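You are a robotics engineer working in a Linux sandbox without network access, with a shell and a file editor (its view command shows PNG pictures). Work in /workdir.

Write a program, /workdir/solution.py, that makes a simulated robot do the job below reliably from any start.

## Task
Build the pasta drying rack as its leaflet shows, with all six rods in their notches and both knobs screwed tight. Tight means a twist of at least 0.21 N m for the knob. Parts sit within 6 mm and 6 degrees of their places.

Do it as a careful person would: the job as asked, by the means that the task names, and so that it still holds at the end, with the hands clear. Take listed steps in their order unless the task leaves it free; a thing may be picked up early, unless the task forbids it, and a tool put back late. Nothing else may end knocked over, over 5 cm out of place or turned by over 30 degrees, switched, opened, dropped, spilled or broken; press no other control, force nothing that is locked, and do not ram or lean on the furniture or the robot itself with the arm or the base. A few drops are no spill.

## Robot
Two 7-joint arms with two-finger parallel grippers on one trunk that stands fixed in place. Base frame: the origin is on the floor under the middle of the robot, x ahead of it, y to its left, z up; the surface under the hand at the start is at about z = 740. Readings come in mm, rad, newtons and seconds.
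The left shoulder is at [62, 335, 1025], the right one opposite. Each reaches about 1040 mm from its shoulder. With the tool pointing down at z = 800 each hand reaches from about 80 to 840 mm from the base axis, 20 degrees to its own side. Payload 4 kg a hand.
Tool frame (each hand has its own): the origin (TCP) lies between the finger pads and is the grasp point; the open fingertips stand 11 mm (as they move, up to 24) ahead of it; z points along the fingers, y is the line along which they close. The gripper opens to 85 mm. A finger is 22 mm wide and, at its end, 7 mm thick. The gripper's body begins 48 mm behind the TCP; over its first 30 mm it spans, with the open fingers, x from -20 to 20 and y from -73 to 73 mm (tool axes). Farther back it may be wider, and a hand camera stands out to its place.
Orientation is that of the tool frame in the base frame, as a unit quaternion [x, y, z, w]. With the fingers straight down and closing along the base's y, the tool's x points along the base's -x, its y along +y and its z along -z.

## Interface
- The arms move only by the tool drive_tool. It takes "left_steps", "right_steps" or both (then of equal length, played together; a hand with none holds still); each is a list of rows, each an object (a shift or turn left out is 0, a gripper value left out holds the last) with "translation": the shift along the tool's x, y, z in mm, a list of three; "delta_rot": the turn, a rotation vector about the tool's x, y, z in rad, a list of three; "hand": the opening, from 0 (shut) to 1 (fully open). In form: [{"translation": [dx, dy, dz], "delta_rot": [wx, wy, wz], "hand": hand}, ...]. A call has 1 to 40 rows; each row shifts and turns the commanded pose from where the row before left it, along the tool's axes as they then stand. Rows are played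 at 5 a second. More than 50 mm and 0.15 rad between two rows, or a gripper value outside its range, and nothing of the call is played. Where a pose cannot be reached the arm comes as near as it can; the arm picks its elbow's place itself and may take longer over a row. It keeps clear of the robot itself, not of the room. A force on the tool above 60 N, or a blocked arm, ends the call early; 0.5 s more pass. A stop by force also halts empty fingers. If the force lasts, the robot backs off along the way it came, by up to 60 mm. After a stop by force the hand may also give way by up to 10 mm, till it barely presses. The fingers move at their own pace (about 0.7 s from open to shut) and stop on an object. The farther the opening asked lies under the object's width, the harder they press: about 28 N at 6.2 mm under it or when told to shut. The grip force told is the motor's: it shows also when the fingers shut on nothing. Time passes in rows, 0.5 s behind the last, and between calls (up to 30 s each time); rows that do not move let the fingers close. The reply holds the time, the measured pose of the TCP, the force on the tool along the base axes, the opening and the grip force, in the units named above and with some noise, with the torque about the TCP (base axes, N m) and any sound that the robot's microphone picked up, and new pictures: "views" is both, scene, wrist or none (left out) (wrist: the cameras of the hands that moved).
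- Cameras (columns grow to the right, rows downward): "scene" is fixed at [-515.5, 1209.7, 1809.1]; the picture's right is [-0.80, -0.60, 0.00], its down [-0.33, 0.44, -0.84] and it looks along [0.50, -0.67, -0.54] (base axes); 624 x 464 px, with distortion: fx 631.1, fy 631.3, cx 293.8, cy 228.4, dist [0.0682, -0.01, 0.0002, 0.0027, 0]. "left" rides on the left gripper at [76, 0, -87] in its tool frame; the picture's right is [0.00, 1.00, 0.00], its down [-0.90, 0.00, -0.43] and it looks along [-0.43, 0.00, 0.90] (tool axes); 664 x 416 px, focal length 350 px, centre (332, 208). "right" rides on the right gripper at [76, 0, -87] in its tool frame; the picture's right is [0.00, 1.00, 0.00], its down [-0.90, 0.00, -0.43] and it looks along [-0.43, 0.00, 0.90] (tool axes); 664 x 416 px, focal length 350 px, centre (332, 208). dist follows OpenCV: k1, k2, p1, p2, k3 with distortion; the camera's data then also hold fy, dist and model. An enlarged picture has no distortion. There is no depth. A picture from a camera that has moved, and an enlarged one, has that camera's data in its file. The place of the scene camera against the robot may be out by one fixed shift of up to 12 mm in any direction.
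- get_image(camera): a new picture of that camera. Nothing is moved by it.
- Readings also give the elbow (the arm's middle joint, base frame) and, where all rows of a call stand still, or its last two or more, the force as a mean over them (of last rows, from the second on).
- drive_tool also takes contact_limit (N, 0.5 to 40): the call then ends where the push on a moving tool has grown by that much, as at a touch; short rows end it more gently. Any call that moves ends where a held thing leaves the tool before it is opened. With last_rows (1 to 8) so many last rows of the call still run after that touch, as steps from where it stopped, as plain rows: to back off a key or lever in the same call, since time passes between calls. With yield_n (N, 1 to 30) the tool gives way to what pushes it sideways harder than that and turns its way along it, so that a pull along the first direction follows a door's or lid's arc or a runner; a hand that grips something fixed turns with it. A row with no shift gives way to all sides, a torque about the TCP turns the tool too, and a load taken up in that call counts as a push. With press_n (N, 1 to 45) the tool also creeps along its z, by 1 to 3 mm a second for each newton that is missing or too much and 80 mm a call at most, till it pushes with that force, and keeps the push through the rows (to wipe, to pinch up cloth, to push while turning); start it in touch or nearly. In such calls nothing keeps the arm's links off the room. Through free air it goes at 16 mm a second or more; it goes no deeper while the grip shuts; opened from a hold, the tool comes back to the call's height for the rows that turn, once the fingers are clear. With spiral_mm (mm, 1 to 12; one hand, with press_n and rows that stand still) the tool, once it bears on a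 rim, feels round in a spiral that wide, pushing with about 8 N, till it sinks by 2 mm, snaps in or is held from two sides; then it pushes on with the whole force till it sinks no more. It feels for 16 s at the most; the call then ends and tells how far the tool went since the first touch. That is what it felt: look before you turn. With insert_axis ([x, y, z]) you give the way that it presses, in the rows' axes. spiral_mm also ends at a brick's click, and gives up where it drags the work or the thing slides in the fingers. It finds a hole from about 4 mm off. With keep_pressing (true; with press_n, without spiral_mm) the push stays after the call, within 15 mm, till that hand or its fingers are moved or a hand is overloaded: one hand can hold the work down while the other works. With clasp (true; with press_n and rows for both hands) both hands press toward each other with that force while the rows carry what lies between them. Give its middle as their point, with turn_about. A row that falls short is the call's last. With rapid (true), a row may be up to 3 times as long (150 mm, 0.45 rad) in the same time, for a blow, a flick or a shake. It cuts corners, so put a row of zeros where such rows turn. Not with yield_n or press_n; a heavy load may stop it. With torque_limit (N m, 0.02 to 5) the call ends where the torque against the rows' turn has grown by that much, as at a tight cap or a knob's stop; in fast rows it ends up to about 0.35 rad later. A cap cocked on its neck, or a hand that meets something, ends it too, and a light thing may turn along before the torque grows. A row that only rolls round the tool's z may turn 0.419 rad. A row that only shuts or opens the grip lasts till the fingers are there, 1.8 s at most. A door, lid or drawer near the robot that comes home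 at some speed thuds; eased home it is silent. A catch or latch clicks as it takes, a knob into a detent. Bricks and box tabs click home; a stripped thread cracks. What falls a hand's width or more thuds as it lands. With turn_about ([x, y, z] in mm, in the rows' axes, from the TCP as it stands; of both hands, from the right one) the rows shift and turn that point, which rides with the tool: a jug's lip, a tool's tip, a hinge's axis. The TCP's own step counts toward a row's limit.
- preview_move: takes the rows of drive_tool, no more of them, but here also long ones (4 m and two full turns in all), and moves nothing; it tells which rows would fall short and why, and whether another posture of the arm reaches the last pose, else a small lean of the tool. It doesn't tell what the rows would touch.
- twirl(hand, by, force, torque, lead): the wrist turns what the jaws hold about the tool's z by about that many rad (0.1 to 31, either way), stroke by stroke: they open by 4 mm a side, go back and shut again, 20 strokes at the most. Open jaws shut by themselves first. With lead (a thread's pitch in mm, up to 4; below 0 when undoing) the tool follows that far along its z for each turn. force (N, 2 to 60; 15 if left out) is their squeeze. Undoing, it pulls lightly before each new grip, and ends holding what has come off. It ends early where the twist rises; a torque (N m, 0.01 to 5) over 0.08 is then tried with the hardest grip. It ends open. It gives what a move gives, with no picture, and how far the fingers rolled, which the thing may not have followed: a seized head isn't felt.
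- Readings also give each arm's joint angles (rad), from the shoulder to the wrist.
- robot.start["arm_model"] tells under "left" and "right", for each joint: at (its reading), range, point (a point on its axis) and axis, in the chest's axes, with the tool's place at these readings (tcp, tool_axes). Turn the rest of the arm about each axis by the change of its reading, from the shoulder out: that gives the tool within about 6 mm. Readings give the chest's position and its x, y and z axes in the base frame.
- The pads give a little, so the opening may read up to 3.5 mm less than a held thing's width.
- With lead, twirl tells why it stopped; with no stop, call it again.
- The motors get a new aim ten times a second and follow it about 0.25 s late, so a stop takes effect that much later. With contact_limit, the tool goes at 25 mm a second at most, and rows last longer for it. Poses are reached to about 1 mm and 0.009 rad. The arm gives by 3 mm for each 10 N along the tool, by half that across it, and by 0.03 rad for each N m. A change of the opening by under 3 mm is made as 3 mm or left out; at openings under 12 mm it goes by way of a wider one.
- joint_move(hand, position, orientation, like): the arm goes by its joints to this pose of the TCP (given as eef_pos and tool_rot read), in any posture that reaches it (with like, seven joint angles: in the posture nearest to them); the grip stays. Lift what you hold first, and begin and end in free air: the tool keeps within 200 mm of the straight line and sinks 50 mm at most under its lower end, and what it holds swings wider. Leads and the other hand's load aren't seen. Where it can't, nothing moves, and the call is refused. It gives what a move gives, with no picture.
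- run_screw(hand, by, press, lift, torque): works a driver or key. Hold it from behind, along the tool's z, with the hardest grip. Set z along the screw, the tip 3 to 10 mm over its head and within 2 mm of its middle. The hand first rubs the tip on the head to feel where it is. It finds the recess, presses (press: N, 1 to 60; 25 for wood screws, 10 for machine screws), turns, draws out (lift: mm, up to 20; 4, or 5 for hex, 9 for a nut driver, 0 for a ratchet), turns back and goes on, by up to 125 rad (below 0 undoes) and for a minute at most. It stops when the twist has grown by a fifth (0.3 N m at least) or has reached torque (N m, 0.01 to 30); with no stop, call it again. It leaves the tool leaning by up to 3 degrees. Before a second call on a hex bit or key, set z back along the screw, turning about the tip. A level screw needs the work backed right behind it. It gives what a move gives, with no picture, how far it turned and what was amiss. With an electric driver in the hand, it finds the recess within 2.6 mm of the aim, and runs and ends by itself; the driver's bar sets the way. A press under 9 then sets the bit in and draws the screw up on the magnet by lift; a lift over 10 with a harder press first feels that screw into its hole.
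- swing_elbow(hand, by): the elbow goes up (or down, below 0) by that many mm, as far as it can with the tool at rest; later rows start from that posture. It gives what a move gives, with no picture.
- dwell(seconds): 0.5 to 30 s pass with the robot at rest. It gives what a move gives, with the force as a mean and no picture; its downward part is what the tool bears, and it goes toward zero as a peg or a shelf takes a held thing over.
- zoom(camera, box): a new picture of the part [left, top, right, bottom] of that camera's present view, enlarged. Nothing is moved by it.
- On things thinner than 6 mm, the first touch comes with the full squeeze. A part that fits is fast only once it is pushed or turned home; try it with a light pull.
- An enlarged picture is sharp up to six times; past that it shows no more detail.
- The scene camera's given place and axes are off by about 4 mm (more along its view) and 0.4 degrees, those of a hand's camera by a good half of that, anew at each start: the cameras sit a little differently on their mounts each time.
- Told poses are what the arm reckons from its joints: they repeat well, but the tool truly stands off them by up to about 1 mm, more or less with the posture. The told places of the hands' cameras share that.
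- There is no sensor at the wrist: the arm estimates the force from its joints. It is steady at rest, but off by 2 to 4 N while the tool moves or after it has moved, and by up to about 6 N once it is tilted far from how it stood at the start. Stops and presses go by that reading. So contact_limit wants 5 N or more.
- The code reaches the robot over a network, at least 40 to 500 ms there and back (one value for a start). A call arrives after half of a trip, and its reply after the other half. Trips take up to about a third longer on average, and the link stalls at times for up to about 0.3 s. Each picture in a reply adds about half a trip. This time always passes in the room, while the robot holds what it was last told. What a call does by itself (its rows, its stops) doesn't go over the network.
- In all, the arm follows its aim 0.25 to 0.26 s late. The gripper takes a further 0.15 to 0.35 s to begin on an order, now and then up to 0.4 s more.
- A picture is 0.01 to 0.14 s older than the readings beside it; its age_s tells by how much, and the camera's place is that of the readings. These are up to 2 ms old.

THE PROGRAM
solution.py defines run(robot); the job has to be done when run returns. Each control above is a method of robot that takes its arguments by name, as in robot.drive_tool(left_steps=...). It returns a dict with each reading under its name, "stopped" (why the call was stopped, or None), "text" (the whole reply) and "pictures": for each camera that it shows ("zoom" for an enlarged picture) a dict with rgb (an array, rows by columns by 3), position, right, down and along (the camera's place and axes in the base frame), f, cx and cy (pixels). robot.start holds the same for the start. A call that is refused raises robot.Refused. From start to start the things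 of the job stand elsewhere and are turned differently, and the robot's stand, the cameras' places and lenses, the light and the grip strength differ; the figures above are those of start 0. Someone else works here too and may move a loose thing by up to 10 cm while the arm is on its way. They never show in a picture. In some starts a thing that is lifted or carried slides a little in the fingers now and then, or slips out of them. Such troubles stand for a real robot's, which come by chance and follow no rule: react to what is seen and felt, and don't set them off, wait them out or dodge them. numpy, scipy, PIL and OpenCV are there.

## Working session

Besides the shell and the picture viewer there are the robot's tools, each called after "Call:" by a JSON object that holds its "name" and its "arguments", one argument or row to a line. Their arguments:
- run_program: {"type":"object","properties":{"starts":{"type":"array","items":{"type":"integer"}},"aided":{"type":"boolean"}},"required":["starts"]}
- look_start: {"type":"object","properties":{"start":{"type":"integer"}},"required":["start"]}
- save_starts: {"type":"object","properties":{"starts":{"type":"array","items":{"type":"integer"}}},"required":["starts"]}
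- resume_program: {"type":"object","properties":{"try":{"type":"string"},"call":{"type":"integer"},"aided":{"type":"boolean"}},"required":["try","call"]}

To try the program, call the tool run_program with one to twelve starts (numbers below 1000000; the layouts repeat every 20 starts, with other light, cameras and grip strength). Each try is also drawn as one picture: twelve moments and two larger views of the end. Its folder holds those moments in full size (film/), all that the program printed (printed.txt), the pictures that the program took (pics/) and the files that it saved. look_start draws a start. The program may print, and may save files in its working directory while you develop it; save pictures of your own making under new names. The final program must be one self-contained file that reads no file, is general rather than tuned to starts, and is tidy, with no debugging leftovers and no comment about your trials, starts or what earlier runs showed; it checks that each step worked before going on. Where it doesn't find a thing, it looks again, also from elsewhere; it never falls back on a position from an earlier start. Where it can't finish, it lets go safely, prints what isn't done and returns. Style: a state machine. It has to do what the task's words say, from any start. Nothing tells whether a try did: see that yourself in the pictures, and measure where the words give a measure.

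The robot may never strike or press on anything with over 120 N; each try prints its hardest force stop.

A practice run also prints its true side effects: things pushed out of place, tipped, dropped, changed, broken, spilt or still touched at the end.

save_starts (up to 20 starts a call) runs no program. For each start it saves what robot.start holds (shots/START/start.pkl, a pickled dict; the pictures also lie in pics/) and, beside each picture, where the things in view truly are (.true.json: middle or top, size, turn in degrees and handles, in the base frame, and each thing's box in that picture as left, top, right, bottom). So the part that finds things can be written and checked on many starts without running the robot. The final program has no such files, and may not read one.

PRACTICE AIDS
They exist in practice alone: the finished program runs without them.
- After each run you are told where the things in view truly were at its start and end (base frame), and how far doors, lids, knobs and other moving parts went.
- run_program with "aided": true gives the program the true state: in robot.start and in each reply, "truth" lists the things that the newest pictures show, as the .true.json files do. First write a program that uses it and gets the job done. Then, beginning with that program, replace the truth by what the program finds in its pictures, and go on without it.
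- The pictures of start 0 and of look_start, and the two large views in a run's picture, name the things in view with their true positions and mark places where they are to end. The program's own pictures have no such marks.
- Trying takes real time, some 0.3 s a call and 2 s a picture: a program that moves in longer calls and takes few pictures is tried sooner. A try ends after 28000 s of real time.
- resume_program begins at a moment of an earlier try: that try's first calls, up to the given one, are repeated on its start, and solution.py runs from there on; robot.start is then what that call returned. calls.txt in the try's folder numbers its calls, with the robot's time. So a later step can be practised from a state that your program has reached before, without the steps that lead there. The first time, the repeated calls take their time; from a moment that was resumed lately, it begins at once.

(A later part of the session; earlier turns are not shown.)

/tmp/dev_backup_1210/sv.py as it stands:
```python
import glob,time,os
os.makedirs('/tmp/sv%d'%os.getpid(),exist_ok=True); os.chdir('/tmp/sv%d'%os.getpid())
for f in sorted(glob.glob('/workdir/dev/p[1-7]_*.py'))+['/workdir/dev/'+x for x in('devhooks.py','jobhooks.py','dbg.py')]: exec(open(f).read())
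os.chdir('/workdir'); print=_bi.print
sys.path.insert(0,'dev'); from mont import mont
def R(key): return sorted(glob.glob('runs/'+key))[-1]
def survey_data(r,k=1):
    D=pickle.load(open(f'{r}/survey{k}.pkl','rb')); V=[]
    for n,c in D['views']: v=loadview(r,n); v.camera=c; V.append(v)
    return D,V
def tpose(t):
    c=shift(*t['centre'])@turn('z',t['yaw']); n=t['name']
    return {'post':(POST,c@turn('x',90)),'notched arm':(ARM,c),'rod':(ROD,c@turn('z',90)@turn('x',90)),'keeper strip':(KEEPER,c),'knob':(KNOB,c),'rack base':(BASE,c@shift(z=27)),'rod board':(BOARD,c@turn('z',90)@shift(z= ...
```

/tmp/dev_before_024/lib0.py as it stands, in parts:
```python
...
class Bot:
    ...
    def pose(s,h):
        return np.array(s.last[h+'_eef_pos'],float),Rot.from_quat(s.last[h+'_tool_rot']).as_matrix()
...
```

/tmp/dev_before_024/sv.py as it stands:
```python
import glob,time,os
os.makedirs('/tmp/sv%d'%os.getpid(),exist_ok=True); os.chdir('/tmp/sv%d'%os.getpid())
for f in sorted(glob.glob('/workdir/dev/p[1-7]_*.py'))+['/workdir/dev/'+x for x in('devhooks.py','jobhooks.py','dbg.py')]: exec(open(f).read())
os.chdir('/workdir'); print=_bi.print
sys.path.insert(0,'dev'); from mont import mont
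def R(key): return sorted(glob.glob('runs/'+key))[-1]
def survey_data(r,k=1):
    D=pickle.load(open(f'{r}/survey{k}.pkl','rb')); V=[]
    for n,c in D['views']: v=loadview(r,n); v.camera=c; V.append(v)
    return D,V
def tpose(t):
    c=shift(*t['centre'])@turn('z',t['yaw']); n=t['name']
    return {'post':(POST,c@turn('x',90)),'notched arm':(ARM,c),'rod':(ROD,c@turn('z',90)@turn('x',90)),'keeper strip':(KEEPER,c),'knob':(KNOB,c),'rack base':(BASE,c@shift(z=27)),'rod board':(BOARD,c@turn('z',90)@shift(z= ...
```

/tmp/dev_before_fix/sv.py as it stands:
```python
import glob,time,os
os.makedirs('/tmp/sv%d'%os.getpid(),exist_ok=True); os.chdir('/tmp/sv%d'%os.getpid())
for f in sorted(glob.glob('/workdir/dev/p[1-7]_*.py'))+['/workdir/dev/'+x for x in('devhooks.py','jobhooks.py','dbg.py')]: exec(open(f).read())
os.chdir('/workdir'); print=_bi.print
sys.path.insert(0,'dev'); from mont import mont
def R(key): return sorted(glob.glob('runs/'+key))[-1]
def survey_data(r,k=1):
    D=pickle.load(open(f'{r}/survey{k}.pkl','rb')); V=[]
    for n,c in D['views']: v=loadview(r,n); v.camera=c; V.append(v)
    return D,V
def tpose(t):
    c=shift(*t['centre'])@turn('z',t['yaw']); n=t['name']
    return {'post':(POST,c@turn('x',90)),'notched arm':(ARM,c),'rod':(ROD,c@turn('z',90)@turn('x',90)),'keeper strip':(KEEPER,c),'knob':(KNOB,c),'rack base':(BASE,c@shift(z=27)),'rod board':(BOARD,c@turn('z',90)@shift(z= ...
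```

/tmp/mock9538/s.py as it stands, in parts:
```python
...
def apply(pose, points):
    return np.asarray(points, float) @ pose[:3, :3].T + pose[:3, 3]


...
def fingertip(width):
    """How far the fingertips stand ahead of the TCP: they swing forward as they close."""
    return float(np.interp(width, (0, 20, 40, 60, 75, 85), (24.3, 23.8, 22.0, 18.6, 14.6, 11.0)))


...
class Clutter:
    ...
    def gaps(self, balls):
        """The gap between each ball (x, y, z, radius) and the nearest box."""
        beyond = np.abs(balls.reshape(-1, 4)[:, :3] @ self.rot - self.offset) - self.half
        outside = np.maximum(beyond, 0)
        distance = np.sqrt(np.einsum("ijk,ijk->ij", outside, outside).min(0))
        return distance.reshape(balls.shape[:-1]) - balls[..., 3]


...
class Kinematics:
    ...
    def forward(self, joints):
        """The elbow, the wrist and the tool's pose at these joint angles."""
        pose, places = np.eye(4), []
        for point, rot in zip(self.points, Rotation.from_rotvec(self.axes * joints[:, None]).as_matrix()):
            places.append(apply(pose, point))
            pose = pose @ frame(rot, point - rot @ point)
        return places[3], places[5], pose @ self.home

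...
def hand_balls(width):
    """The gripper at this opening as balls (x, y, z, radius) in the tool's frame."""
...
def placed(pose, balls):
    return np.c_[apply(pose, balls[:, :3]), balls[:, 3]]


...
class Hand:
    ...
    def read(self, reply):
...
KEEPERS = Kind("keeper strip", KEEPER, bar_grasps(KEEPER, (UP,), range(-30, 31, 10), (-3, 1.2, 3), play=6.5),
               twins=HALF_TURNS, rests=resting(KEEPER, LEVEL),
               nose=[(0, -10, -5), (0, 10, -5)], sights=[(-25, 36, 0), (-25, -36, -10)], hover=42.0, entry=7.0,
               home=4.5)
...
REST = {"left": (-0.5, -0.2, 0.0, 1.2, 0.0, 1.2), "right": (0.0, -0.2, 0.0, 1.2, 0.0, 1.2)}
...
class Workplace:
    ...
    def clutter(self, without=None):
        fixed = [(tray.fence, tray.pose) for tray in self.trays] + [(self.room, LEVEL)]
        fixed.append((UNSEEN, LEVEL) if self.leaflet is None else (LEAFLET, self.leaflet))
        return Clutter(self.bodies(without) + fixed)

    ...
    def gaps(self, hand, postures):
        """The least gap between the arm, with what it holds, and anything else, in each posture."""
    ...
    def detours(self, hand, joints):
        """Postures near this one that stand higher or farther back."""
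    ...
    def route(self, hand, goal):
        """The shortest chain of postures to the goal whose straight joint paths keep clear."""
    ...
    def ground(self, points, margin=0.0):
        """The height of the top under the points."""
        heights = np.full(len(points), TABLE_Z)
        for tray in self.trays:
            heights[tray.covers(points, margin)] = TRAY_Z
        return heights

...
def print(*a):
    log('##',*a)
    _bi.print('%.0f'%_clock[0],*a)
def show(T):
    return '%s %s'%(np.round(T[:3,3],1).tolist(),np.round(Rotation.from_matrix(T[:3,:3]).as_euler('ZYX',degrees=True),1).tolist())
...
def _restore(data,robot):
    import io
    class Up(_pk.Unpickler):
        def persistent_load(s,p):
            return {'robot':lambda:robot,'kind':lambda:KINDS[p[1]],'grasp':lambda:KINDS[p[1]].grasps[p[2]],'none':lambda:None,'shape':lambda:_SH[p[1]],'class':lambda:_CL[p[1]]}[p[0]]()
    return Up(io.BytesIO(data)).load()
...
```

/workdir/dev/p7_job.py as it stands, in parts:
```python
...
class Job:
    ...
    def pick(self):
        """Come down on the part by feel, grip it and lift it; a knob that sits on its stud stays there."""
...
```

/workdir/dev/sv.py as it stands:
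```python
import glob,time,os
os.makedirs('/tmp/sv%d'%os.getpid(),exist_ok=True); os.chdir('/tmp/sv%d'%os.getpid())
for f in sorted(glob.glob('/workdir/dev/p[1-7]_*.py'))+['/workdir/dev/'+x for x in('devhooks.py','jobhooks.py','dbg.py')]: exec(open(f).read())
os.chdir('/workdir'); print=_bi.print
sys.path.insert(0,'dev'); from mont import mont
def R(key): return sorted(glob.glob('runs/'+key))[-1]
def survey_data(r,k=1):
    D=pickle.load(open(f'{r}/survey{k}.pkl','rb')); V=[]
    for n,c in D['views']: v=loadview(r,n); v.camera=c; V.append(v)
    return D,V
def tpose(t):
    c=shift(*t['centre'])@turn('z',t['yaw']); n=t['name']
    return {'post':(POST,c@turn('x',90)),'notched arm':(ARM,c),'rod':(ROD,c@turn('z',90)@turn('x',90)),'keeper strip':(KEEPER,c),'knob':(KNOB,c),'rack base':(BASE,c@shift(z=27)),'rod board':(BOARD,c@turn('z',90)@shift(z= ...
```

```bash
cd /workdir; awk '$1>=790' runs/024_start103/log.txt | grep -a -v -E "creep" | cut -c1-190 | head -120
```

```text
 793.3   jump left [483.1, 399.4, 1138.7] [-77.4, -24.8, -168.3] dq 0.03 dt 1.8
 796.0   jump left [438.8, 535.8, 1425.0] [-62.3, 1.4, -126.1] dq 0.03 dt 2.7
 799.3   jump right [563.6, -280.5, 1285.8] [53.9, -29.0, 151.1] dq 0.11 dt 3.3
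 802.6   jump right [588.3, -230.5, 1134.2] [-0.4, -25.6, -175.2] dq 0.02 dt 3.3
 805.9   jump right [564.8, -187.7, 984.3] [-45.6, -5.9, -169.4] dq 0.04 dt 3.3
 809.2   jump right [500.6, -164.4, 848.5] [-90.9, -0.2, 178.1] dq 0.04 dt 3.3
 812.6    best keeper [109, 110] [499.7, -164.8, 763.3] [-0.7, 3.0, -0.1] d [-0.37 -0.31 0.10 0.12 1.03 0.20] sup 0.98 len 914
 812.6    best keeper [109, 110] [499.8, -164.7, 763.1] [-0.7, 1.1, -0.1] d [0.13 0.08 -0.18 0.04 1.15 0.01] sup 0.97 len 914
 812.6    best keeper [109, 110] [544.8, -165.5, 763.6] [-0.7, 1.7, 0.0] d [-0.80 0.20 -0.31 0.18 1.66 0.19] sup 0.99 len 1011
 812.6    best keeper [109, 110] [544.8, -165.5, 763.6] [-0.7, 1.3, -0.0] d [0.03 0.01 -0.03 -0.02 1.33 -0.01] sup 0.99 len 1011
 812.6 STATE pick call 601
 817.0   descended [[-0.16, -0.5, -0.9]] dt 2.5
 818.7   guarded right left [-0.  -0.3  0.2] F [1.  2.4 0.4]
 823.5    STOP right stopped in row 5 (right hand): the held thing left the tool; the commanded pose is now the measured one
 823.5 ## PICK: the keeper strip slipped out of the right hand
 823.5 STATE recover call 610
 827.6 STATE survey call 614
 830.6   jump right [500.2, -204.8, 984.3] [-50.3, -19.3, -176.8] dq 0.02 dt 3.0
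 834.1   jump right [445.9, -261.2, 1087.2] [-15.0, -22.1, 180.0] dq 0.15 dt 3.5
 839.3   jump right [325.9, -111.2, 1087.2] [-15.0, -22.1, 180.0] dq 0.13 dt 2.5
 844.0   jump right [467.1, -156.4, 1121.9] [-28.0, -16.2, -170.7] dq 0.07 dt 3.6
 848.5   jump right [491.2, -328.2, 1424.9] [-60.5, -34.1, -135.3] dq 0.01 dt 4.5
 853.5   jump left [581.4, 243.6, 1152.7] [-26.5, -26.9, -172.4] dq 0.01 dt 5.0
 855.2   jump left [554.5, 162.5, 1090.4] [-15.0, -22.2, 180.0] dq 0.06 dt 1.7
 859.2   jump left [458.6, 118.2, 1079.1] [-1.5, -20.0, -177.0] dq 0.06 dt 2.9
 862.4   jump left [363.6, 132.3, 1090.4] [15.0, -22.2, 180.0] dq 0.17 dt 3.2
 867.9   jump left [323.6, 362.3, 1090.4] [15.0, -22.2, 180.0] dq 0.13 dt 4.5
 872.2   jump left [323.6, 572.3, 1090.4] [15.0, -22.2, 180.0] dq 0.12 dt 3.3
 875.0   jump left [435.0, 492.3, 1078.6] [16.4, -31.8, 177.0] dq 0.11 dt 1.7
 880.2   jump left [407.4, 84.3, 1163.7] [-15.0, -22.2, 180.0] dq 0.16 dt 4.2
 883.3   jump left [391.3, 203.3, 1163.7] [15.0, -22.2, 180.0] dq 0.17 dt 2.0
 884.3    best base [111, 112, 113, 114, 115, 116, 117, 118, 119] [436.6, 143.0, 794.4] [96.0, -0.0, -0.3] d [1.29 0.15 0.36 -0.27 -0.01 -0.11] sup 0.66 len 8385
 884.3    best base [111, 112, 113, 114, 115, 116, 117, 118, 119] [436.7, 143.0, 794.4] [96.0, 0.0, -0.1] d [-1.31 -0.16 0.43 -0.06 0.01 0.01] sup 0.66 len 8387
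 884.3    best base [111, 112, 113, 114, 115, 116, 117, 118, 119] [308.0, 109.1, 795.5] [89.9, -0.1, 0.1] d [1.08 -2.01 1.55 0.10 -0.13 -0.10] sup 0.24 len 6239
 884.3    best base [111, 112, 113, 114, 115, 116, 117, 118, 119] [432.0, 184.0, 794.1] [96.0, -0.1, -0.3] d [-4.05 0.25 0.14 -0.28 -0.14 0.00] sup 0.31 len 8520
 884.3    best base [111, 112, 113, 114, 115, 116, 117, 118, 119] [358.4, -375.2, 787.2] [-0.7, -0.2, -0.1] d [-5.64 2.78 -6.78 -0.14 -0.16 -0.75] sup 0.26 len 3878
 884.3    best rod [111, 112, 113, 114, 115, 116, 117, 118, 119] [464.7, 144.8, 953.3] [6.1, -0.9, 89.9] d [0.10 -0.69 1.14 -0.08 0.08 0.94] sup 0.66 len 2223
 884.3    best rod [111, 112, 113, 114, 115, 116, 117, 118, 119] [410.0, 140.9, 954.1] [-173.4, 1.0, 91.2] d [-1.25 0.08 0.70 1.21 0.59 -1.05] sup 0.59 len 1834
 884.3    best rod [111, 112, 113, 114, 115, 116, 117, 118, 119] [498.9, 148.9, 953.5] [-174.0, -1.3, 89.8] d [-0.55 -0.45 -0.67 -0.21 0.00 1.32] sup 0.69 len 2267
 884.3    best rod [111, 112, 113, 114, 115, 116, 117, 118, 119] [376.1, 136.3, 955.8] [6.5, -0.5, 89.5] d [1.04 1.78 0.33 -0.45 0.46 0.47] sup 0.57 len 1757
 884.3    best rod [111, 112, 113, 114, 115, 116, 117, 118, 119] [532.5, 153.6, 952.6] [-174.0, 0.1, 90.5] d [-0.45 -1.41 0.46 0.51 0.02 -0.06] sup 0.72 len 1777
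 884.3    best rod [111, 112, 113, 114, 115, 116, 117, 118, 119] [342.4, 132.9, 957.6] [-173.8, 0.0, 90.8] d [-1.19 3.63 -0.20 0.81 0.17 -0.02] sup 0.66 len 1656
 884.3    best keeper [111, 112, 113, 114, 115, 116, 117, 118, 119] [545.4, -165.2, 763.6] [-0.9, -0.9, -0.2] d [0.62 0.26 -0.01 -0.22 -2.27 -0.16] sup 0.62 len 4188
 884.3    best keeper [111, 112, 113, 114, 115, 116, 117, 118, 119] [545.4, -165.2, 763.6] [-0.9, -0.7, -0.2] d [-0.01 0.00 -0.01 0.01 -0.70 -0.00] sup 0.62 len 4189
 884.3    best keeper [111, 112, 113, 114, 115, 116, 117, 118, 119] [449.1, 28.5, 955.4] [-83.9, 0.7, 0.1] d [0.21 0.32 -9.59 0.05 0.75 0.11] sup 0.58 len 2766
 884.3    best keeper [111, 112, 113, 114, 115, 116, 117, 118, 119] [449.0, 28.4, 955.3] [-83.9, 0.2, 0.0] d [0.06 -0.04 -0.08 -0.03 0.23 0.00] sup 0.60 len 2645
 884.3    best keeper [111, 112, 113, 114, 115, 116, 117, 118, 119] [424.6, 257.5, 955.4] [-84.1, -1.4, 0.2] d [-0.09 -0.02 -9.63 0.24 -1.37 -0.14] sup 0.61 len 2720
 884.3    best keeper [111, 112, 113, 114, 115, 116, 117, 118, 119] [424.6, 257.5, 955.3] [-84.1, -0.8, 0.2] d [-0.07 -0.00 -0.08 -0.02 -0.85 0.01] sup 0.61 len 2670
 884.3 FOUND 35s 10 built; 2 trays; base [436.7, 143.0, 794.0] [96.0, 0.0, 0.0]
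 884.3       knob [518.5, 600.5, 761.5] [0.0, 0.0, 0.0] 
 884.3       knob [283.1, 340.9, 760.0] [0.0, 0.0, 0.0] 
 884.3       keeper strip [506.0, -164.4, 764.1] [-1.1, -12.4, -0.0] 
 884.3       keeper strip [545.4, -165.2, 763.6] [-0.9, -0.7, -0.2] 
 884.3    best board [111, 112, 113, 114, 115, 116, 117, 118, 119] [419.2, 455.9, 749.1] [0.1, 0.3, -0.3] d [-2.78 -0.10 -0.92 -0.26 0.31 0.07] sup 0.67 len 10618
 884.3    best board [111, 112, 113, 114, 115, 116, 117, 118, 119] [412.2, -163.1, 749.6] [-0.9, 0.1, 0.1] d [0.16 -1.15 -0.40 0.07 0.06 -0.91] sup 0.58 len 9462
 884.3 STATE choose call 647
 884.3 STATE approach call 647 keeper strip left tilt 12/0 [506.0, -164.4, 764.1] [-1.1, -12.4, -0.0] -> [448.7, 28.6, 965.0] [96.0, 0.0, 0.0]
 919.7   jump left [477.6, 3.3, 1140.3] [-47.9, -18.2, -149.8] dq 0.05 dt 3.9
 923.2   jump left [513.8, -181.9, 1056.1] [-92.3, -13.5, -156.7] dq 0.00 dt 3.5
 924.8   jump left [501.9, -164.3, 853.1] [-91.1, -0.0, -167.6] dq 0.01 dt 1.6
 928.2    best keeper [120, 121] [506.8, -163.6, 759.6] [-1.1, -11.5, 0.2] d [-0.23 0.84 -4.54 0.29 0.89 -0.04] sup 0.81 len 1094
 928.2    best keeper [120, 121] [505.5, -164.9, 762.5] [-1.1, 1.2, 0.1] d [-1.29 -1.31 2.89 -0.18 1.19 -0.03] sup 0.93 len 997
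 928.2    best keeper [120, 121] [546.2, -165.6, 762.3] [-0.9, 1.0, 0.1] d [0.77 -0.39 -1.23 0.30 1.72 -0.02] sup 0.99 len 1173
 928.2    best keeper [120, 121] [546.2, -165.6, 762.3] [-0.9, 0.9, 0.1] d [0.01 0.01 -0.01 0.00 0.86 0.00] sup 0.99 len 1173
 928.2 STATE choose call 656
 928.2 STATE approach call 656 keeper strip right tilt 19/20 [546.2, -165.6, 762.3] [-0.9, 0.9, 0.1] -> [448.7, 28.6, 965.0] [96.0, 0.0, 0.0]
 933.6   jump left [646.9, 209.2, 1168.2] [-46.9, -23.3, -159.5] dq 0.01 dt 2.7
 937.0   jump left [438.8, 535.8, 1425.0] [-11.9, -46.2, -148.3] dq 0.04 dt 3.4
 940.4   jump right [602.3, -232.7, 1140.6] [21.0, -20.1, 169.5] dq 0.01 dt 3.4
 943.6   jump right [546.7, -157.7, 856.0] [89.4, 19.9, -179.1] dq 0.02 dt 3.2
 947.0    best keeper [122, 123] [545.1, -165.0, 762.9] [-0.8, -0.1, -0.0] d [-1.15 0.58 0.53 -0.13 -0.99 0.15] sup 0.97 len 878
 947.0    best keeper [122, 123] [545.1, -165.0, 762.9] [-0.8, -0.1, -0.0] d [-0.00 0.00 -0.00 0.00 -0.06 0.00] sup 0.97 len 878
 947.0    best keeper [122, 123] [504.6, -164.4, 763.0] [-0.9, -0.5, -0.1] d [-0.92 0.49 0.56 -0.14 -1.66 0.18] sup 0.92 len 1050
 947.0    best keeper [122, 123] [504.6, -164.4, 763.0] [-0.9, -0.4, -0.1] d [-0.00 -0.00 -0.00 -0.00 -0.43 0.00] sup 0.91 len 1050
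 947.0 STATE choose call 666
 947.0 STATE approach call 666 keeper strip right tilt 20/20 [504.6, -164.4, 763.0] [-0.9, -0.4, -0.1] -> [448.7, 28.6, 965.0] [96.0, 0.0, 0.0]
 950.0   jump right [504.5, -156.4, 856.7] [88.9, 20.1, 179.5] dq 0.02 dt 3.0
 953.4    best keeper [124, 125] [504.5, -164.3, 762.7] [-0.8, -0.6, -0.0] d [-0.03 0.08 -0.34 0.05 -0.13 0.07] sup 0.96 len 888
 953.4    best keeper [124, 125] [504.5, -164.3, 762.7] [-0.8, -0.3, -0.0] d [-0.02 -0.02 -0.02 -0.00 -0.28 0.00] sup 0.96 len 888
 953.4    best keeper [124, 125] [544.8, -164.6, 763.1] [-0.8, 2.9, -0.0] d [-0.28 0.37 0.26 -0.01 2.97 0.02] sup 0.94 len 997
 953.4    best keeper [124, 125] [544.8, -164.7, 763.1] [-0.8, 1.9, -0.1] d [0.04 -0.02 -0.05 -0.00 1.91 -0.01] sup 0.93 len 997
 953.4 STATE choose call 672
 953.4 STATE approach call 672 keeper strip right tilt 10/10 [544.8, -164.7, 763.1] [-0.8, 1.9, -0.1] -> [448.7, 28.6, 965.0] [96.0, 0.0, 0.0]
 955.7   jump right [545.7, -160.6, 855.9] [89.6, 10.0, -178.1] dq 0.03 dt 2.3
 959.1    best keeper [126, 127] [545.2, -164.8, 763.0] [-0.8, -0.3, -0.1] d [0.41 -0.17 -0.03 -0.01 -2.19 -0.01] sup 0.97 len 927
 959.1    best keeper [126, 127] [545.2, -164.8, 763.0] [-0.8, -0.1, -0.1] d [-0.01 -0.01 -0.02 -0.00 -0.12 0.00] sup 0.97 len 927
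 959.1    best keeper [126, 127] [504.7, -164.3, 763.0] [-1.0, -0.5, 0.0] d [0.16 0.04 0.33 0.07 -0.24 -0.13] sup 0.92 len 1088
 959.1    best keeper [126, 127] [504.7, -164.3, 763.0] [-1.0, -0.4, 0.0] d [-0.01 -0.00 -0.00 -0.00 -0.40 0.00] sup 0.92 len 1088
 959.1 STATE choose call 678
 959.1 STATE approach call 678 keeper strip right tilt 19/20 [504.7, -164.3, 763.0] [-1.0, -0.4, 0.0] -> [448.7, 28.6, 965.0] [96.0, 0.0, 0.0]
 962.0   jump right [504.6, -156.3, 856.6] [88.9, 20.0, 179.6] dq 0.01 dt 2.9
 965.4    best keeper [128, 129] [504.7, -164.1, 762.8] [-0.9, -0.7, -0.1] d [0.06 0.20 -0.18 -0.15 -0.32 0.04] sup 0.95 len 885
 965.4    best keeper [128, 129] [504.7, -164.1, 762.8] [-0.9, -0.3, -0.1] d [-0.03 -0.02 -0.03 0.00 -0.34 0.00] sup 0.95 len 885
 965.4    best keeper [128, 129] [544.9, -164.1, 763.5] [-0.8, 3.1, 0.0] d [-0.33 0.70 0.45 0.08 3.19 -0.06] sup 0.94 len 994
 965.4    best keeper [128, 129] [545.0, -164.2, 763.4] [-0.9, 2.0, 0.0] d [0.04 -0.02 -0.05 -0.00 2.00 -0.01] sup 0.92 len 994
 965.4 STATE choose call 684
 965.4 STATE approach call 684 keeper strip right tilt 10/10 [545.0, -164.2, 763.4] [-0.9, 2.0, 0.0] -> [448.7, 28.6, 965.0] [96.0, 0.0, 0.0]
 967.8   jump right [545.8, -160.1, 856.2] [89.5, 10.0, -178.0] dq 0.02 dt 2.4
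 971.2    best keeper [130, 131] [545.3, -164.5, 763.6] [-0.9, -0.3, 0.0] d [0.30 -0.36 0.20 0.03 -2.33 -0.00] sup 0.96 len 930
 971.2    best keeper [130, 131] [545.2, -164.5, 763.6] [-0.9, -0.1, 0.0] d [-0.02 -0.02 -0.02 0.00 -0.14 -0.00] sup 0.96 len 928
 971.2    best keeper [130, 131] [504.9, -163.8, 763.9] [-1.1, -0.7, 0.1] d [0.24 0.34 1.13 0.17 -0.34 -0.13] sup 0.87 len 1119
 971.2    best keeper [130, 131] [504.9, -163.8, 763.9] [-1.1, -0.5, 0.1] d [-0.01 -0.00 -0.00 0.00 -0.51 -0.00] sup 0.87 len 1119
 971.2 STATE choose call 690
 971.2 STATE approach call 690 keeper strip right tilt 19/20 [504.9, -163.8, 763.9] [-1.1, -0.5, 0.1] -> [448.7, 28.6, 965.0] [96.0, 0.0, 0.0]
 975.6   jump right [584.1, -155.8, 865.6] [43.3, 10.4, 172.1] dq 0.01 dt 4.4
 978.8   jump right [557.4, -153.3, 862.3] [-1.3, 1.2, 164.6] dq 0.01 dt 3.2
 982.0   jump right [530.4, -153.4, 859.2] [-44.7, -12.0, 166.7] dq 0.02 dt 3.2
 985.3   jump right [504.9, -155.8, 857.6] [-91.2, -19.9, -179.5] dq 0.01 dt 3.3
 988.7    best keeper [132, 133] [504.0, -164.4, 763.1] [-1.0, 2.1, 0.0] d [-0.92 -0.68 -0.79 -0.03 2.59 0.07] sup 0.99 len 956
 988.7    best keeper [132, 133] [504.1, -164.5, 763.0] [-1.0, 0.7, 0.0] d [0.09 -0.01 -0.12 -0.01 0.69 -0.00] sup 0.99 len 955
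 988.7    best keeper [132, 133] [544.5, -165.1, 763.2] [-0.8, 1.0, 0.1] d [-0.70 -0.59 -0.42 0.06 1.19 0.01] sup 0.91 len 1047
 988.7    best keeper [132, 133] [544.6, -165.1, 763.2] [-0.8, 0.7, 0.1] d [0.02 0.00 -0.02 -0.02 0.73 -0.01] sup 0.92 len 1047
 988.7 STATE choose call 699
 988.7 STATE approach call 699 keeper strip right tilt 19/20 [544.6, -165.1, 763.2] [-0.8, 0.7, 0.1] -> [448.7, 28.6, 965.0] [96.0, 0.0, 0.0]
 993.0   jump right [467.1, -152.0, 869.1] [-44.1, -14.1, 165.7] dq 0.02 dt 4.3
 996.1   jump right [493.4, -151.5, 865.5] [-0.9, 0.1, 160.0] dq 0.01 dt 3.1
 999.3   jump right [519.0, -152.5, 861.5] [42.5, 14.2, 166.0] dq 0.01 dt 3.2
1002.4   jump right [545.0, -157.2, 856.8] [89.4, 19.9, -179.2] dq 0.02 dt 3.1
1005.8    best keeper [134, 135] [545.4, -164.9, 763.1] [-0.7, -0.3, -0.1] d [0.85 0.18 -0.08 -0.15 -1.05 0.13] sup 0.96 len 875
1005.8    best keeper [134, 135] [545.4, -165.0, 763.1] [-0.7, -0.2, -0.1] d [-0.01 -0.01 -0.02 -0.00 -0.16 0.00] sup 0.96 len 875
```

```bash
cd /workdir; awk '$1>=1290' runs/024_start104/log.txt | grep -a -v -E "creep" | cut -c1-200 | head -90; tail -25 runs/024_start104/calls.txt | cut -c1-330
```

```text
1291.6   jump right [282.3, 394.9, 851.8] [47.9, -14.8, 179.8] dq 0.00 dt 2.6
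1296.0    best knob [145, 146] [286.4, 398.5, 760.4] [25.4, -0.4, -0.9] d [0.51 -0.41 0.87 -0.63 -0.56 0.05] sup 0.79 len 568
1296.0 STATE pick call 791
1305.1   descended [[0.21, -0.2, -0.33]] dt 6.9
1307.0   guarded right left [-0.4  0.6  0.1] F [-0.2  1.1  0.4]
1314.0    fit knob* [147] [-0.9, 0.2, 22.8] [23.0, -13.9, 174.7] d [0.26 -0.15 0.08 0.43 -0.11 -0.04] sup 0.81 len 232
1314.0    fit knob* [147] [-0.7, 0.2, 22.6] [23.1, -13.7, 175.2] d [0.37 -0.09 0.30 0.94 -0.33 -0.13] sup 0.82 len 230
1314.0    fit knob* [147] [-0.6, 0.2, 22.4] [23.2, -13.4, 175.4] d [0.47 -0.05 0.51 1.13 -0.61 -0.24] sup 0.82 len 232
1314.0 STATE lay_down call 806
1317.7   jump right [444.9, 300.7, 842.2] [-7.5, -15.0, 180.0] dq 0.03 dt 3.7
1319.0    fit knob* [148] [-0.9, 0.3, 22.7] [22.8, -13.8, 175.1] d [0.08 -0.03 0.05 0.26 -0.15 0.24] sup 0.81 len 230
1319.0    fit knob* [148] [-0.8, 0.3, 22.7] [22.7, -13.6, 175.3] d [0.15 -0.01 0.16 0.48 -0.37 0.24] sup 0.82 len 226
1319.0    fit knob* [148] [-0.7, 0.3, 22.6] [22.8, -13.4, 175.4] d [0.20 0.01 0.26 0.56 -0.52 0.22] sup 0.82 len 228
1320.6   jump right [445.2, 301.2, 842.2] [-7.7, -14.6, 179.2] dq 0.03 dt 1.6
1324.2    STOP right stopped in row 7 (right hand): the force on the tool changed by as much as was asked; the commanded pose now lies on the row's line, as far along as t
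1324.2   guarded right left [0.2 0.3 4.8] F [-0.7  0.2  1.3]
1328.5 STATE choose call 815
1328.5 STATE approach call 815 knob left tilt 0/0 [450.1, 300.2, 750.8] [-29.9, 0.1, -0.3] -> [497.0, 98.5, 980.1] [163.4, -0.0, -0.1]
1331.2 STATE choose call 816
1331.2 STATE approach call 816 knob left tilt 0/0 [450.1, 300.2, 750.8] [-29.9, 0.1, -0.3] -> [497.0, 98.5, 980.1] [-151.6, 0.0, -0.0]
1332.6 STATE choose call 817
1332.6 STATE approach call 817 knob left tilt 0/0 [450.1, 300.2, 750.8] [-29.9, 0.1, -0.3] -> [497.0, 98.5, 980.1] [118.4, -0.0, -0.0]
1334.0 STATE choose call 818
1334.0 STATE approach call 818 knob left tilt 0/0 [450.1, 300.2, 750.8] [-29.9, 0.1, -0.3] -> [497.0, 98.5, 980.1] [-106.6, 0.1, -0.0]
1335.4 STATE choose call 819
1335.4 STATE approach call 819 knob left tilt 0/0 [450.1, 300.2, 750.8] [-29.9, 0.1, -0.3] -> [497.0, 98.5, 980.1] [73.4, -0.1, 0.0]
1336.8 STATE choose call 820
1336.8 STATE approach call 820 knob left tilt 38/7 [234.9, 311.2, 755.0] [9.0, 68.0, 88.9] -> [450.0, 440.0, 765.0] [180.0, 22.5, 90.0]
1367.8 STATE choose call 821
1367.8 STATE approach call 821 knob right tilt 8/52 [234.9, 311.2, 755.0] [9.0, 68.0, 88.9] -> [370.0, 440.0, 765.0] [30.0, 67.5, -90.0]
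1401.5   jump right [398.2, 319.7, 893.0] [42.1, -9.0, 174.6] dq 0.04 dt 3.5
1404.9   jump right [348.9, 331.9, 944.3] [91.6, -6.3, 173.6] dq 0.02 dt 3.4
1408.2   jump right [296.9, 337.1, 995.7] [141.6, -5.0, 170.5] dq 0.02 dt 3.3
1411.7   jump right [243.6, 335.0, 1047.3] [-169.0, 0.4, 165.4] dq 0.06 dt 3.5
1413.4   jump right [237.3, 311.7, 842.6] [-170.0, -8.0, -179.6] dq 0.03 dt 1.7
1414.7    best knob [149] [234.9, 311.5, 754.5] [11.5, 67.9, 91.2] d [0.44 -0.14 -0.31 0.05 0.94 0.12] sup 0.93 len 248
1414.7 STATE pick call 829
1419.4   descended [[-0.53, 0.43, -0.33]] dt 3.1
1421.3   guarded right left [ 0.3  0.  -0.5] F [ 0.4 -0.3 -0.2]
1428.3    fit knob* [150] [0.3, 0.3, 17.9] [179.8, -59.7, -90.1] d [0.10 -0.02 -0.28 -0.41 0.03 0.54] sup 0.90 len 194
1428.3    fit knob* [150] [0.1, 0.3, 18.1] [179.7, -58.9, -90.1] d [0.38 -0.01 -0.29 -0.47 0.09 1.31] sup 0.90 len 193
1428.3    fit knob* [150] [-0.2, 0.3, 18.5] [179.5, -57.3, -89.9] d [0.88 0.01 -0.29 -0.48 0.21 2.96] sup 0.90 len 195
1428.3 STATE lay_down call 840
1431.7   jump right [246.1, 334.3, 1046.4] [-168.7, 1.1, 164.8] dq 0.01 dt 3.4
1435.3   jump right [308.3, 343.9, 1039.5] [142.0, 2.9, 158.2] dq 0.02 dt 3.6
1438.9   jump right [354.3, 363.0, 1058.5] [102.2, -13.8, 145.6] dq 0.01 dt 3.6
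1442.5   jump right [373.3, 394.7, 1093.9] [70.0, -44.5, 151.0] dq 0.03 dt 3.6
1446.1   jump right [357.1, 437.1, 1131.7] [6.4, -60.2, -151.9] dq 0.03 dt 3.6
1447.7   jump right [358.0, 443.8, 1010.6] [19.8, -57.1, -167.6] dq 0.03 dt 1.6
1449.8   jump right [357.2, 440.4, 950.0] [25.4, -55.0, -174.3] dq 0.03 dt 2.1
1452.0   jump right [356.5, 439.6, 937.1] [26.4, -54.4, -175.6] dq 0.02 dt 2.2
1452.0 ## LAY_DOWN: it found no way there; nothing moved
1452.0 STATE recover call 853
1454.8 STATE lay_down call 855
1458.7   jump right [375.4, 396.0, 1023.3] [69.4, -39.3, 149.8] dq 0.01 dt 3.9
1462.3   jump right [354.7, 355.4, 1100.5] [100.4, -16.1, 145.2] dq 0.03 dt 3.6
1465.9   jump right [300.5, 319.6, 1186.0] [140.6, -1.7, 149.7] dq 0.01 dt 3.6
1469.5   jump right [223.6, 275.7, 1286.6] [-169.9, 9.1, 149.6] dq 0.05 dt 3.6
1471.9   jump right [237.3, 311.8, 887.1] [-169.6, -7.9, 179.5] dq 0.03 dt 2.4
1473.2    fit knob* [151] [0.2, 0.3, 17.9] [179.6, -59.4, -90.2] d [0.07 0.07 -0.07 -0.20 0.08 0.26] sup 0.87 len 195
1473.2    fit knob* [151] [0.1, 0.4, 18.0] [179.6, -59.2, -90.2] d [0.23 0.08 -0.08 -0.27 0.11 0.51] sup 0.87 len 195
1473.2    fit knob* [151] [-0.0, 0.3, 18.2] [179.5, -58.9, -90.2] d [0.43 0.10 -0.07 -0.32 0.14 0.80] sup 0.87 len 197
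1474.9   jump right [237.7, 311.5, 842.2] [-170.1, -8.5, 179.5] dq 0.05 dt 1.7
1481.8    STOP right stopped in row 25 (right hand): the force on the tool changed by as much as was asked; the commanded pose now lies on the row's line, as far along as 
1481.8   guarded right left [-0.5  0.1  3.8] F [-1.  -0.3  0.9]
1486.1 STATE choose call 868
1486.1 STATE survey call 868
839 1428.3 s dwell
840 1428.6 s get_image
841 1431.7 s joint_move
842 1435.3 s joint_move
843 1438.9 s joint_move
844 1442.5 s joint_move
845 1446.1 s joint_move
846 1447.7 s joint_move
847 1449.8 s joint_move
848 1452.0 s joint_move
849 1453.5 s dwell
850 1454.8 s dwell
851 1458.7 s joint_move
852 1462.3 s joint_move
853 1465.9 s joint_move
854 1469.5 s joint_move
855 1471.9 s joint_move
856 1473.2 s dwell
857 1473.4 s get_image
858 1474.9 s joint_move
859 1475.8 s drive_tool
860 1481.8 s drive_tool
861 1483.0 s dwell
862 1484.4 s drive_tool
863 1486.1 s drive_tool
```

```bash
cd /workdir; export OMP_NUM_THREADS=1; cat > dev/t36.py <<'EOF'
exec(open('dev/sv.py').read())
r=R('024*104')
for f in ('s0815_approach.pkl','s0868_survey.pkl'):
    J=_restore(open(r+'/'+f,'rb').read(),None); W=J.place; L,Rr=W.hands
    print(f,'right',Rr.joints,show(Rr.tool),'left',L.joints,'wall',W.room.boxes[2], 'shoulders',L.arm.shoulder,Rr.arm.shoulder)
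    print('low',Rr.arm.low,'high',Rr.arm.high)
    goal=np.r_[REST['right'],np.clip(Rr.joints[6],-1.6,1.6)]
    print('ends',W.gaps(Rr,[Rr.joints,goal]))
    for d in W.detours(Rr,Rr.joints):
        p1=np.linspace(Rr.joints,d,8); p2=np.linspace(d,goal,16)
        print(d,Rr.arm.forward(d)[2][:3,3].round(),W.gaps(Rr,p1).round(),W.gaps(Rr,p2).round())
    try: print(W.route(Rr,goal))
    except Blocked as e: print(e)
EOF
python3 dev/t36.py
```

```text
s0815_approach.pkl right [ 1.13  1.26  0.03  0.34  0.21  1.47 -1.27] [444.7, 300.8, 842.3] [-7.66, -14.32, 179.34] left [-0.49 -0.2   0.01  1.2   0.    1.2   1.6 ] wall ((-300, -1200, 0), (1500, -455.0, 2000)) shoulders [  60.   330.  1024.7] [  60.  -330.  1024.7]
low [-3.05 -2.2  -3.05  0.03 -3.05 -2.04 -3.05] high [3.05 2.2  3.05 2.53 3.05 2.04 3.05]
ends [22.26 28.09]
[ 1.13  1.26  0.03  0.34  0.21  1.47 -1.27] [445. 301. 842.] [22. 22. 22. 22. 22. 22. 22. 22.] [22. -5. -8. 13. 71. 96. 90. 84. 79. 74. 69. 66. 64. 57. 54. 28.]
[ 1.13  0.96  0.03  0.34  0.21  1.47 -1.27] [ 454.  320. 1068.] [ 22.  12.  17.  31.  50.  71.  88. 110.] [110. 110. 104.  99.  94.  88.  83.  78.  74.  70.  67.  64.  61.  55.  53.  28.]
[ 1.13  0.66  0.03  0.34  0.21  1.47 -1.27] [ 434.  278. 1289.] [ 22.  17.  50.  88. 113. 109. 106. 102.] [102.  97.  93.  88.  84.  80.  76.  72.  69.  67.  64.  62.  55.  52.  52.  28.]
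no clear way for the right arm
s0868_survey.pkl right [ 1.22  1.11 -0.07  0.67 -0.07  1.43  2.07] [236.9, 311.9, 843.3] [-170.19, -8.36, 179.51] left [-0.49 -0.2   0.01  1.2   0.    1.2   1.6 ] wall ((-300, -1200, 0), (1500, -455.0, 2000)) shoulders [  60.   330.  1024.7] [  60.  -330.  1024.7]
low [-3.05 -2.2  -3.05  0.03 -3.05 -2.04 -3.05] high [3.05 2.2  3.05 2.53 3.05 2.04 3.05]
ends [15.3  57.63]
[ 1.22  1.11 -0.07  0.67 -0.07  1.43  2.07] [237. 312. 844.] [15. 15. 15. 15. 15. 15. 15. 15.] [ 15. -15.  -8.  -2.  44.  79.  88.  83.  77.  73.  69.  65.  63.  56.  54.  58.]
[ 1.19  1.08 -0.19  0.55  0.03  1.58  2.02] [235. 311. 906.] [15. 17. 16. 16. 17. 17. 17. 18.] [18. -7.  7. 46. 87. 93. 87. 82. 76. 72. 68. 65. 63. 56. 54. 58.]
[ 1.24  1.07  0.    0.55 -0.13  1.58  2.07] [235. 312. 904.] [15. 16. 15. 15. 15. 15. 16. 18.] [18. -7.  6. 45. 86. 94. 88. 82. 77. 72. 68. 65. 63. 56. 54. 58.]
[ 1.22  0.81 -0.07  0.67 -0.07  1.43  2.07] [ 245.  334. 1048.] [15. 14. 15. 21. 29. 24. 25. 32.] [ 32.  85. 101.  96.  90.  85.  81.  76.  72.  69.  66.  64.  58.  53.  53.  58.]
[ 1.22  0.51 -0.07  0.67 -0.07  1.43  2.07] [ 232.  299. 1250.] [15. 15. 29. 25. 34. 43. 48. 54.] [54. 91. 87. 83. 80. 76. 73. 70. 67. 65. 63. 56. 52. 51. 52. 58.]
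[ 1.22  0.51 -0.07  0.27 -0.07  1.43  2.07] [ 244.  317. 1436.] [15. 16. 32. 45. 56. 64. 43. 28.] [28. 76. 87. 83. 80. 76. 73. 70. 67. 65. 63. 56. 52. 51. 52. 58.]
no clear way for the right arm
```

View /workdir/runs/024_start104/film.png

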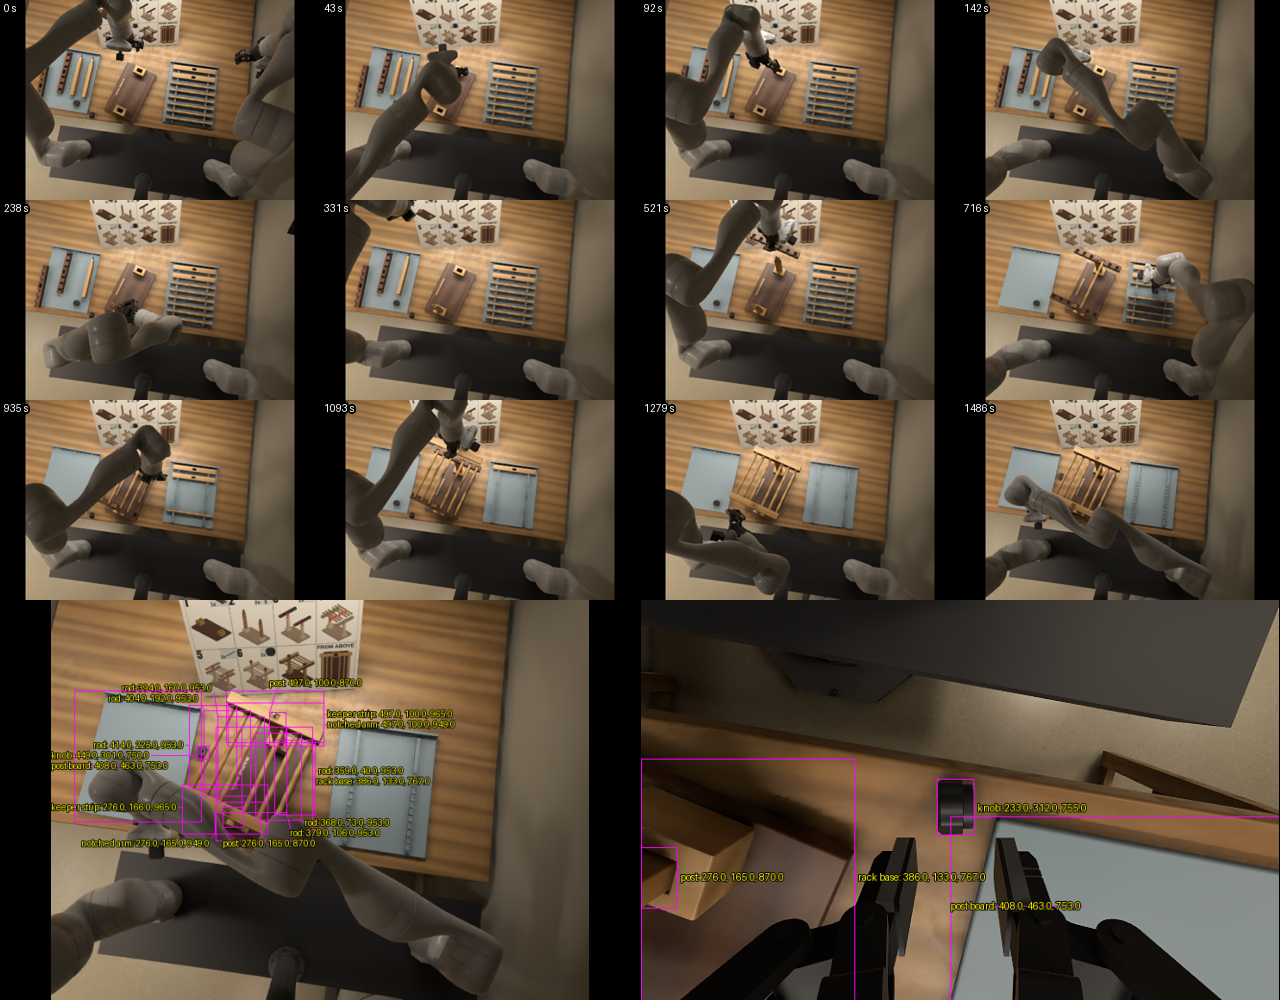

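```bash
cd /workdir; export OMP_NUM_THREADS=1; cat > dev/t37.py <<'EOF'
exec(open('dev/sv.py').read())
r=R('024*103')
S=sorted(glob.glob(r+'/s0[67]*_*.pkl'))
for f in S[:22]:
    J=_restore(open(f,'rb').read(),None); W=J.place; P=J.plan
    if P.part.kind is not KEEPERS or P.part not in W.loose: continue
    g=P.pick.grasp; own=hand_balls(g.opening); fingers=own[:,3]<8
    tool=P.part.pose@g.tool
    b=placed(tool,own); gp=W.clutter(P.part).gaps(b)
    floor=W.ground(b[:,:3],4.0)
    print(f[-20:],show(P.part.pose),'cost %.1f tipz %.1f'%(g.cost,apply(g.tool,(0,0,fingertip(g.width)))[2]),'finger gap %.2f'%gp[fingers].min(),own[fingers][np.argmin(gp[fingers])].round(1),'body %.1f'%gp[~fingers].min(),'floor %.1f'%(b[:,2]-b[:,3]-floor).min())
EOF
python3 dev/t37.py; grep -a "STATE approach" runs/024_start103/log.txt | tail -22 | cut -c1-120
```

```text
rt103/s0601_pick.pkl [499.8, -164.72, 763.14] [-0.72, 1.15, -0.06] cost 0.0 tipz -8.0 finger gap 2.23 [  4.  -26.2  14.2   3.5] body 28.2 floor 5.3
3/s0647_approach.pkl [506.03, -164.42, 764.06] [-1.06, -12.38, -0.05] cost 2.1 tipz -3.8 finger gap 3.19 [  4.  -26.2  14.2   3.5] body 41.2 floor 6.6
3/s0656_approach.pkl [546.2, -165.61, 762.34] [-0.92, 0.86, 0.09] cost 4.7 tipz 1.8 finger gap 1.22 [  4.  -26.2  14.2   3.5] body 34.5 floor 11.6
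103/s0656_choose.pkl [505.47, -164.9, 762.46] [-1.07, 1.19, 0.06] cost 2.1 tipz -3.8 finger gap -2.06 [ -4.  -26.2  14.2   3.5] body 33.1 floor 8.8
3/s0666_approach.pkl [504.57, -164.39, 763.04] [-0.9, -0.43, -0.07] cost 4.7 tipz 1.8 finger gap 0.99 [ 4.  26.2 14.2  3.5] body 34.4 floor 12.4
103/s0666_choose.pkl [545.07, -165.01, 762.88] [-0.77, -0.06, -0.04] cost 4.7 tipz 1.8 finger gap 0.36 [  4.  -26.2  14.2   3.5] body 33.8 floor 12.4
3/s0672_approach.pkl [544.84, -164.66, 763.09] [-0.77, 1.91, -0.05] cost 3.8 tipz -0.1 finger gap 0.85 [ 4.  26.2 14.2  3.5] body 36.8 floor 11.6
103/s0672_choose.pkl [504.52, -164.32, 762.68] [-0.83, -0.28, -0.03] cost 4.7 tipz 1.8 finger gap -0.04 [ 4.  26.2 14.2  3.5] body 33.6 floor 12.1
3/s0678_approach.pkl [504.68, -164.29, 763.02] [-0.96, -0.4, 0.04] cost 4.7 tipz 1.8 finger gap 0.85 [ 4.  26.2 14.2  3.5] body 34.3 floor 12.4
103/s0678_choose.pkl [545.24, -164.84, 763.03] [-0.78, -0.12, -0.06] cost 3.8 tipz -0.1 finger gap -0.20 [  4.  -26.2  14.2   3.5] body 35.5 floor 12.1
3/s0684_approach.pkl [544.96, -164.16, 763.44] [-0.85, 2.0, 0.01] cost 3.8 tipz -0.1 finger gap 1.15 [ 4.  26.2 14.2  3.5] body 37.1 floor 11.9
103/s0684_choose.pkl [504.71, -164.11, 762.8] [-0.92, -0.34, -0.11] cost 4.7 tipz 1.8 finger gap -0.27 [ 4.  26.2 14.2  3.5] body 33.4 floor 12.2
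3/s0690_approach.pkl [504.94, -163.77, 763.93] [-1.05, -0.51, 0.06] cost 4.7 tipz 1.8 finger gap 1.16 [ -4.  -26.2  14.2   3.5] body 34.7 floor 13.3
103/s0690_choose.pkl [545.25, -164.54, 763.6] [-0.86, -0.14, 0.04] cost 3.8 tipz -0.1 finger gap -0.64 [  4.  -26.2  14.2   3.5] body 35.2 floor 12.7
3/s0699_approach.pkl [544.56, -165.12, 763.16] [-0.85, 0.73, 0.08] cost 4.7 tipz 1.8 finger gap 1.24 [  4.  -26.2  14.2   3.5] body 34.7 floor 12.5
103/s0699_choose.pkl [504.11, -164.45, 763.02] [-0.98, 0.69, 0.02] cost 4.7 tipz 1.8 finger gap -0.01 [ -4.  -26.2  14.2   3.5] body 33.3 floor 12.3
3/s0708_approach.pkl [504.87, -164.41, 763.07] [-0.86, -0.5, -0.07] cost 4.7 tipz 1.8 finger gap 0.92 [ 4.  26.2 14.2  3.5] body 34.4 floor 12.4
103/s0708_choose.pkl [545.39, -164.96, 763.05] [-0.71, -0.16, -0.07] cost 4.7 tipz 1.8 finger gap 0.44 [  4.  -26.2  14.2   3.5] body 33.8 floor 12.5
3/s0714_approach.pkl [545.08, -164.49, 763.22] [-0.84, 1.88, -0.14] cost 3.8 tipz -0.1 finger gap 0.97 [ 4.  26.2 14.2  3.5] body 36.9 floor 11.7
 656.5 STATE approach call 475 rod left tilt 0/0 [345.5, -162.8, 764.5] [179.0, 0.0, 89.9] -> [532.0, 153.4, 954.4] [-17
 717.8 STATE approach call 527 rod left tilt 0/0 [382.4, -163.7, 764.5] [178.9, 0.0, 90.1] -> [341.5, 132.2, 954.7] [-17
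 787.3 STATE approach call 589 keeper strip right tilt 1/0 [500.0, -164.5, 763.2] [-0.9, 1.9, -0.2] -> [448.7, 27.6, 964
 884.3 STATE approach call 647 keeper strip left tilt 12/0 [506.0, -164.4, 764.1] [-1.1, -12.4, -0.0] -> [448.7, 28.6, 9
 928.2 STATE approach call 656 keeper strip right tilt 19/20 [546.2, -165.6, 762.3] [-0.9, 0.9, 0.1] -> [448.7, 28.6, 96
 947.0 STATE approach call 666 keeper strip right tilt 20/20 [504.6, -164.4, 763.0] [-0.9, -0.4, -0.1] -> [448.7, 28.6, 
 953.4 STATE approach call 672 keeper strip right tilt 10/10 [544.8, -164.7, 763.1] [-0.8, 1.9, -0.1] -> [448.7, 28.6, 9
 959.1 STATE approach call 678 keeper strip right tilt 19/20 [504.7, -164.3, 763.0] [-1.0, -0.4, 0.0] -> [448.7, 28.6, 9
 965.4 STATE approach call 684 keeper strip right tilt 10/10 [545.0, -164.2, 763.4] [-0.9, 2.0, 0.0] -> [448.7, 28.6, 96
 971.2 STATE approach call 690 keeper strip right tilt 19/20 [504.9, -163.8, 763.9] [-1.1, -0.5, 0.1] -> [448.7, 28.6, 9
 988.7 STATE approach call 699 keeper strip right tilt 19/20 [544.6, -165.1, 763.2] [-0.8, 0.7, 0.1] -> [448.7, 28.6, 96
1005.8 STATE approach call 708 keeper strip right tilt 20/20 [504.9, -164.4, 763.1] [-0.9, -0.5, -0.1] -> [448.7, 28.6, 
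1012.2 STATE approach call 714 keeper strip right tilt 10/10 [545.1, -164.5, 763.2] [-0.8, 1.9, -0.1] -> [448.7, 28.6, 9
1017.8 STATE approach call 720 keeper strip right tilt 20/20 [504.5, -164.7, 762.6] [-0.9, -0.2, -0.1] -> [448.7, 28.6, 
1024.0 STATE approach call 726 keeper strip right tilt 10/10 [544.9, -164.6, 763.2] [-0.7, 2.0, -0.1] -> [448.7, 28.6, 9
1029.8 STATE approach call 732 keeper strip right tilt 19/20 [504.4, -164.4, 762.6] [-1.0, -0.3, 0.0] -> [448.7, 28.6, 9
1036.1 STATE approach call 738 keeper strip right tilt 10/10 [545.0, -164.0, 763.8] [-0.8, 2.1, 0.1] -> [448.7, 28.6, 96
1042.1 STATE approach call 744 keeper strip right tilt 19/20 [504.6, -164.6, 762.8] [-0.9, -0.3, 0.0] -> [448.7, 28.6, 9
1048.3 STATE approach call 750 keeper strip right tilt 10/10 [545.2, -164.1, 763.8] [-0.9, 2.0, -0.0] -> [448.7, 28.6, 9
1054.0 STATE approach call 756 keeper strip right tilt 19/20 [504.6, -164.6, 763.0] [-0.9, -0.4, 0.0] -> [448.7, 28.6, 9
1060.2 STATE approach call 762 keeper strip right tilt 10/10 [545.0, -164.6, 763.3] [-0.8, 1.9, -0.1] -> [448.7, 28.6, 9
1066.1 STATE approach call 768 keeper strip right tilt 20/20 [504.9, -164.6, 762.5] [-0.9, -0.3, -0.1] -> [448.7, 28.6, 
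```

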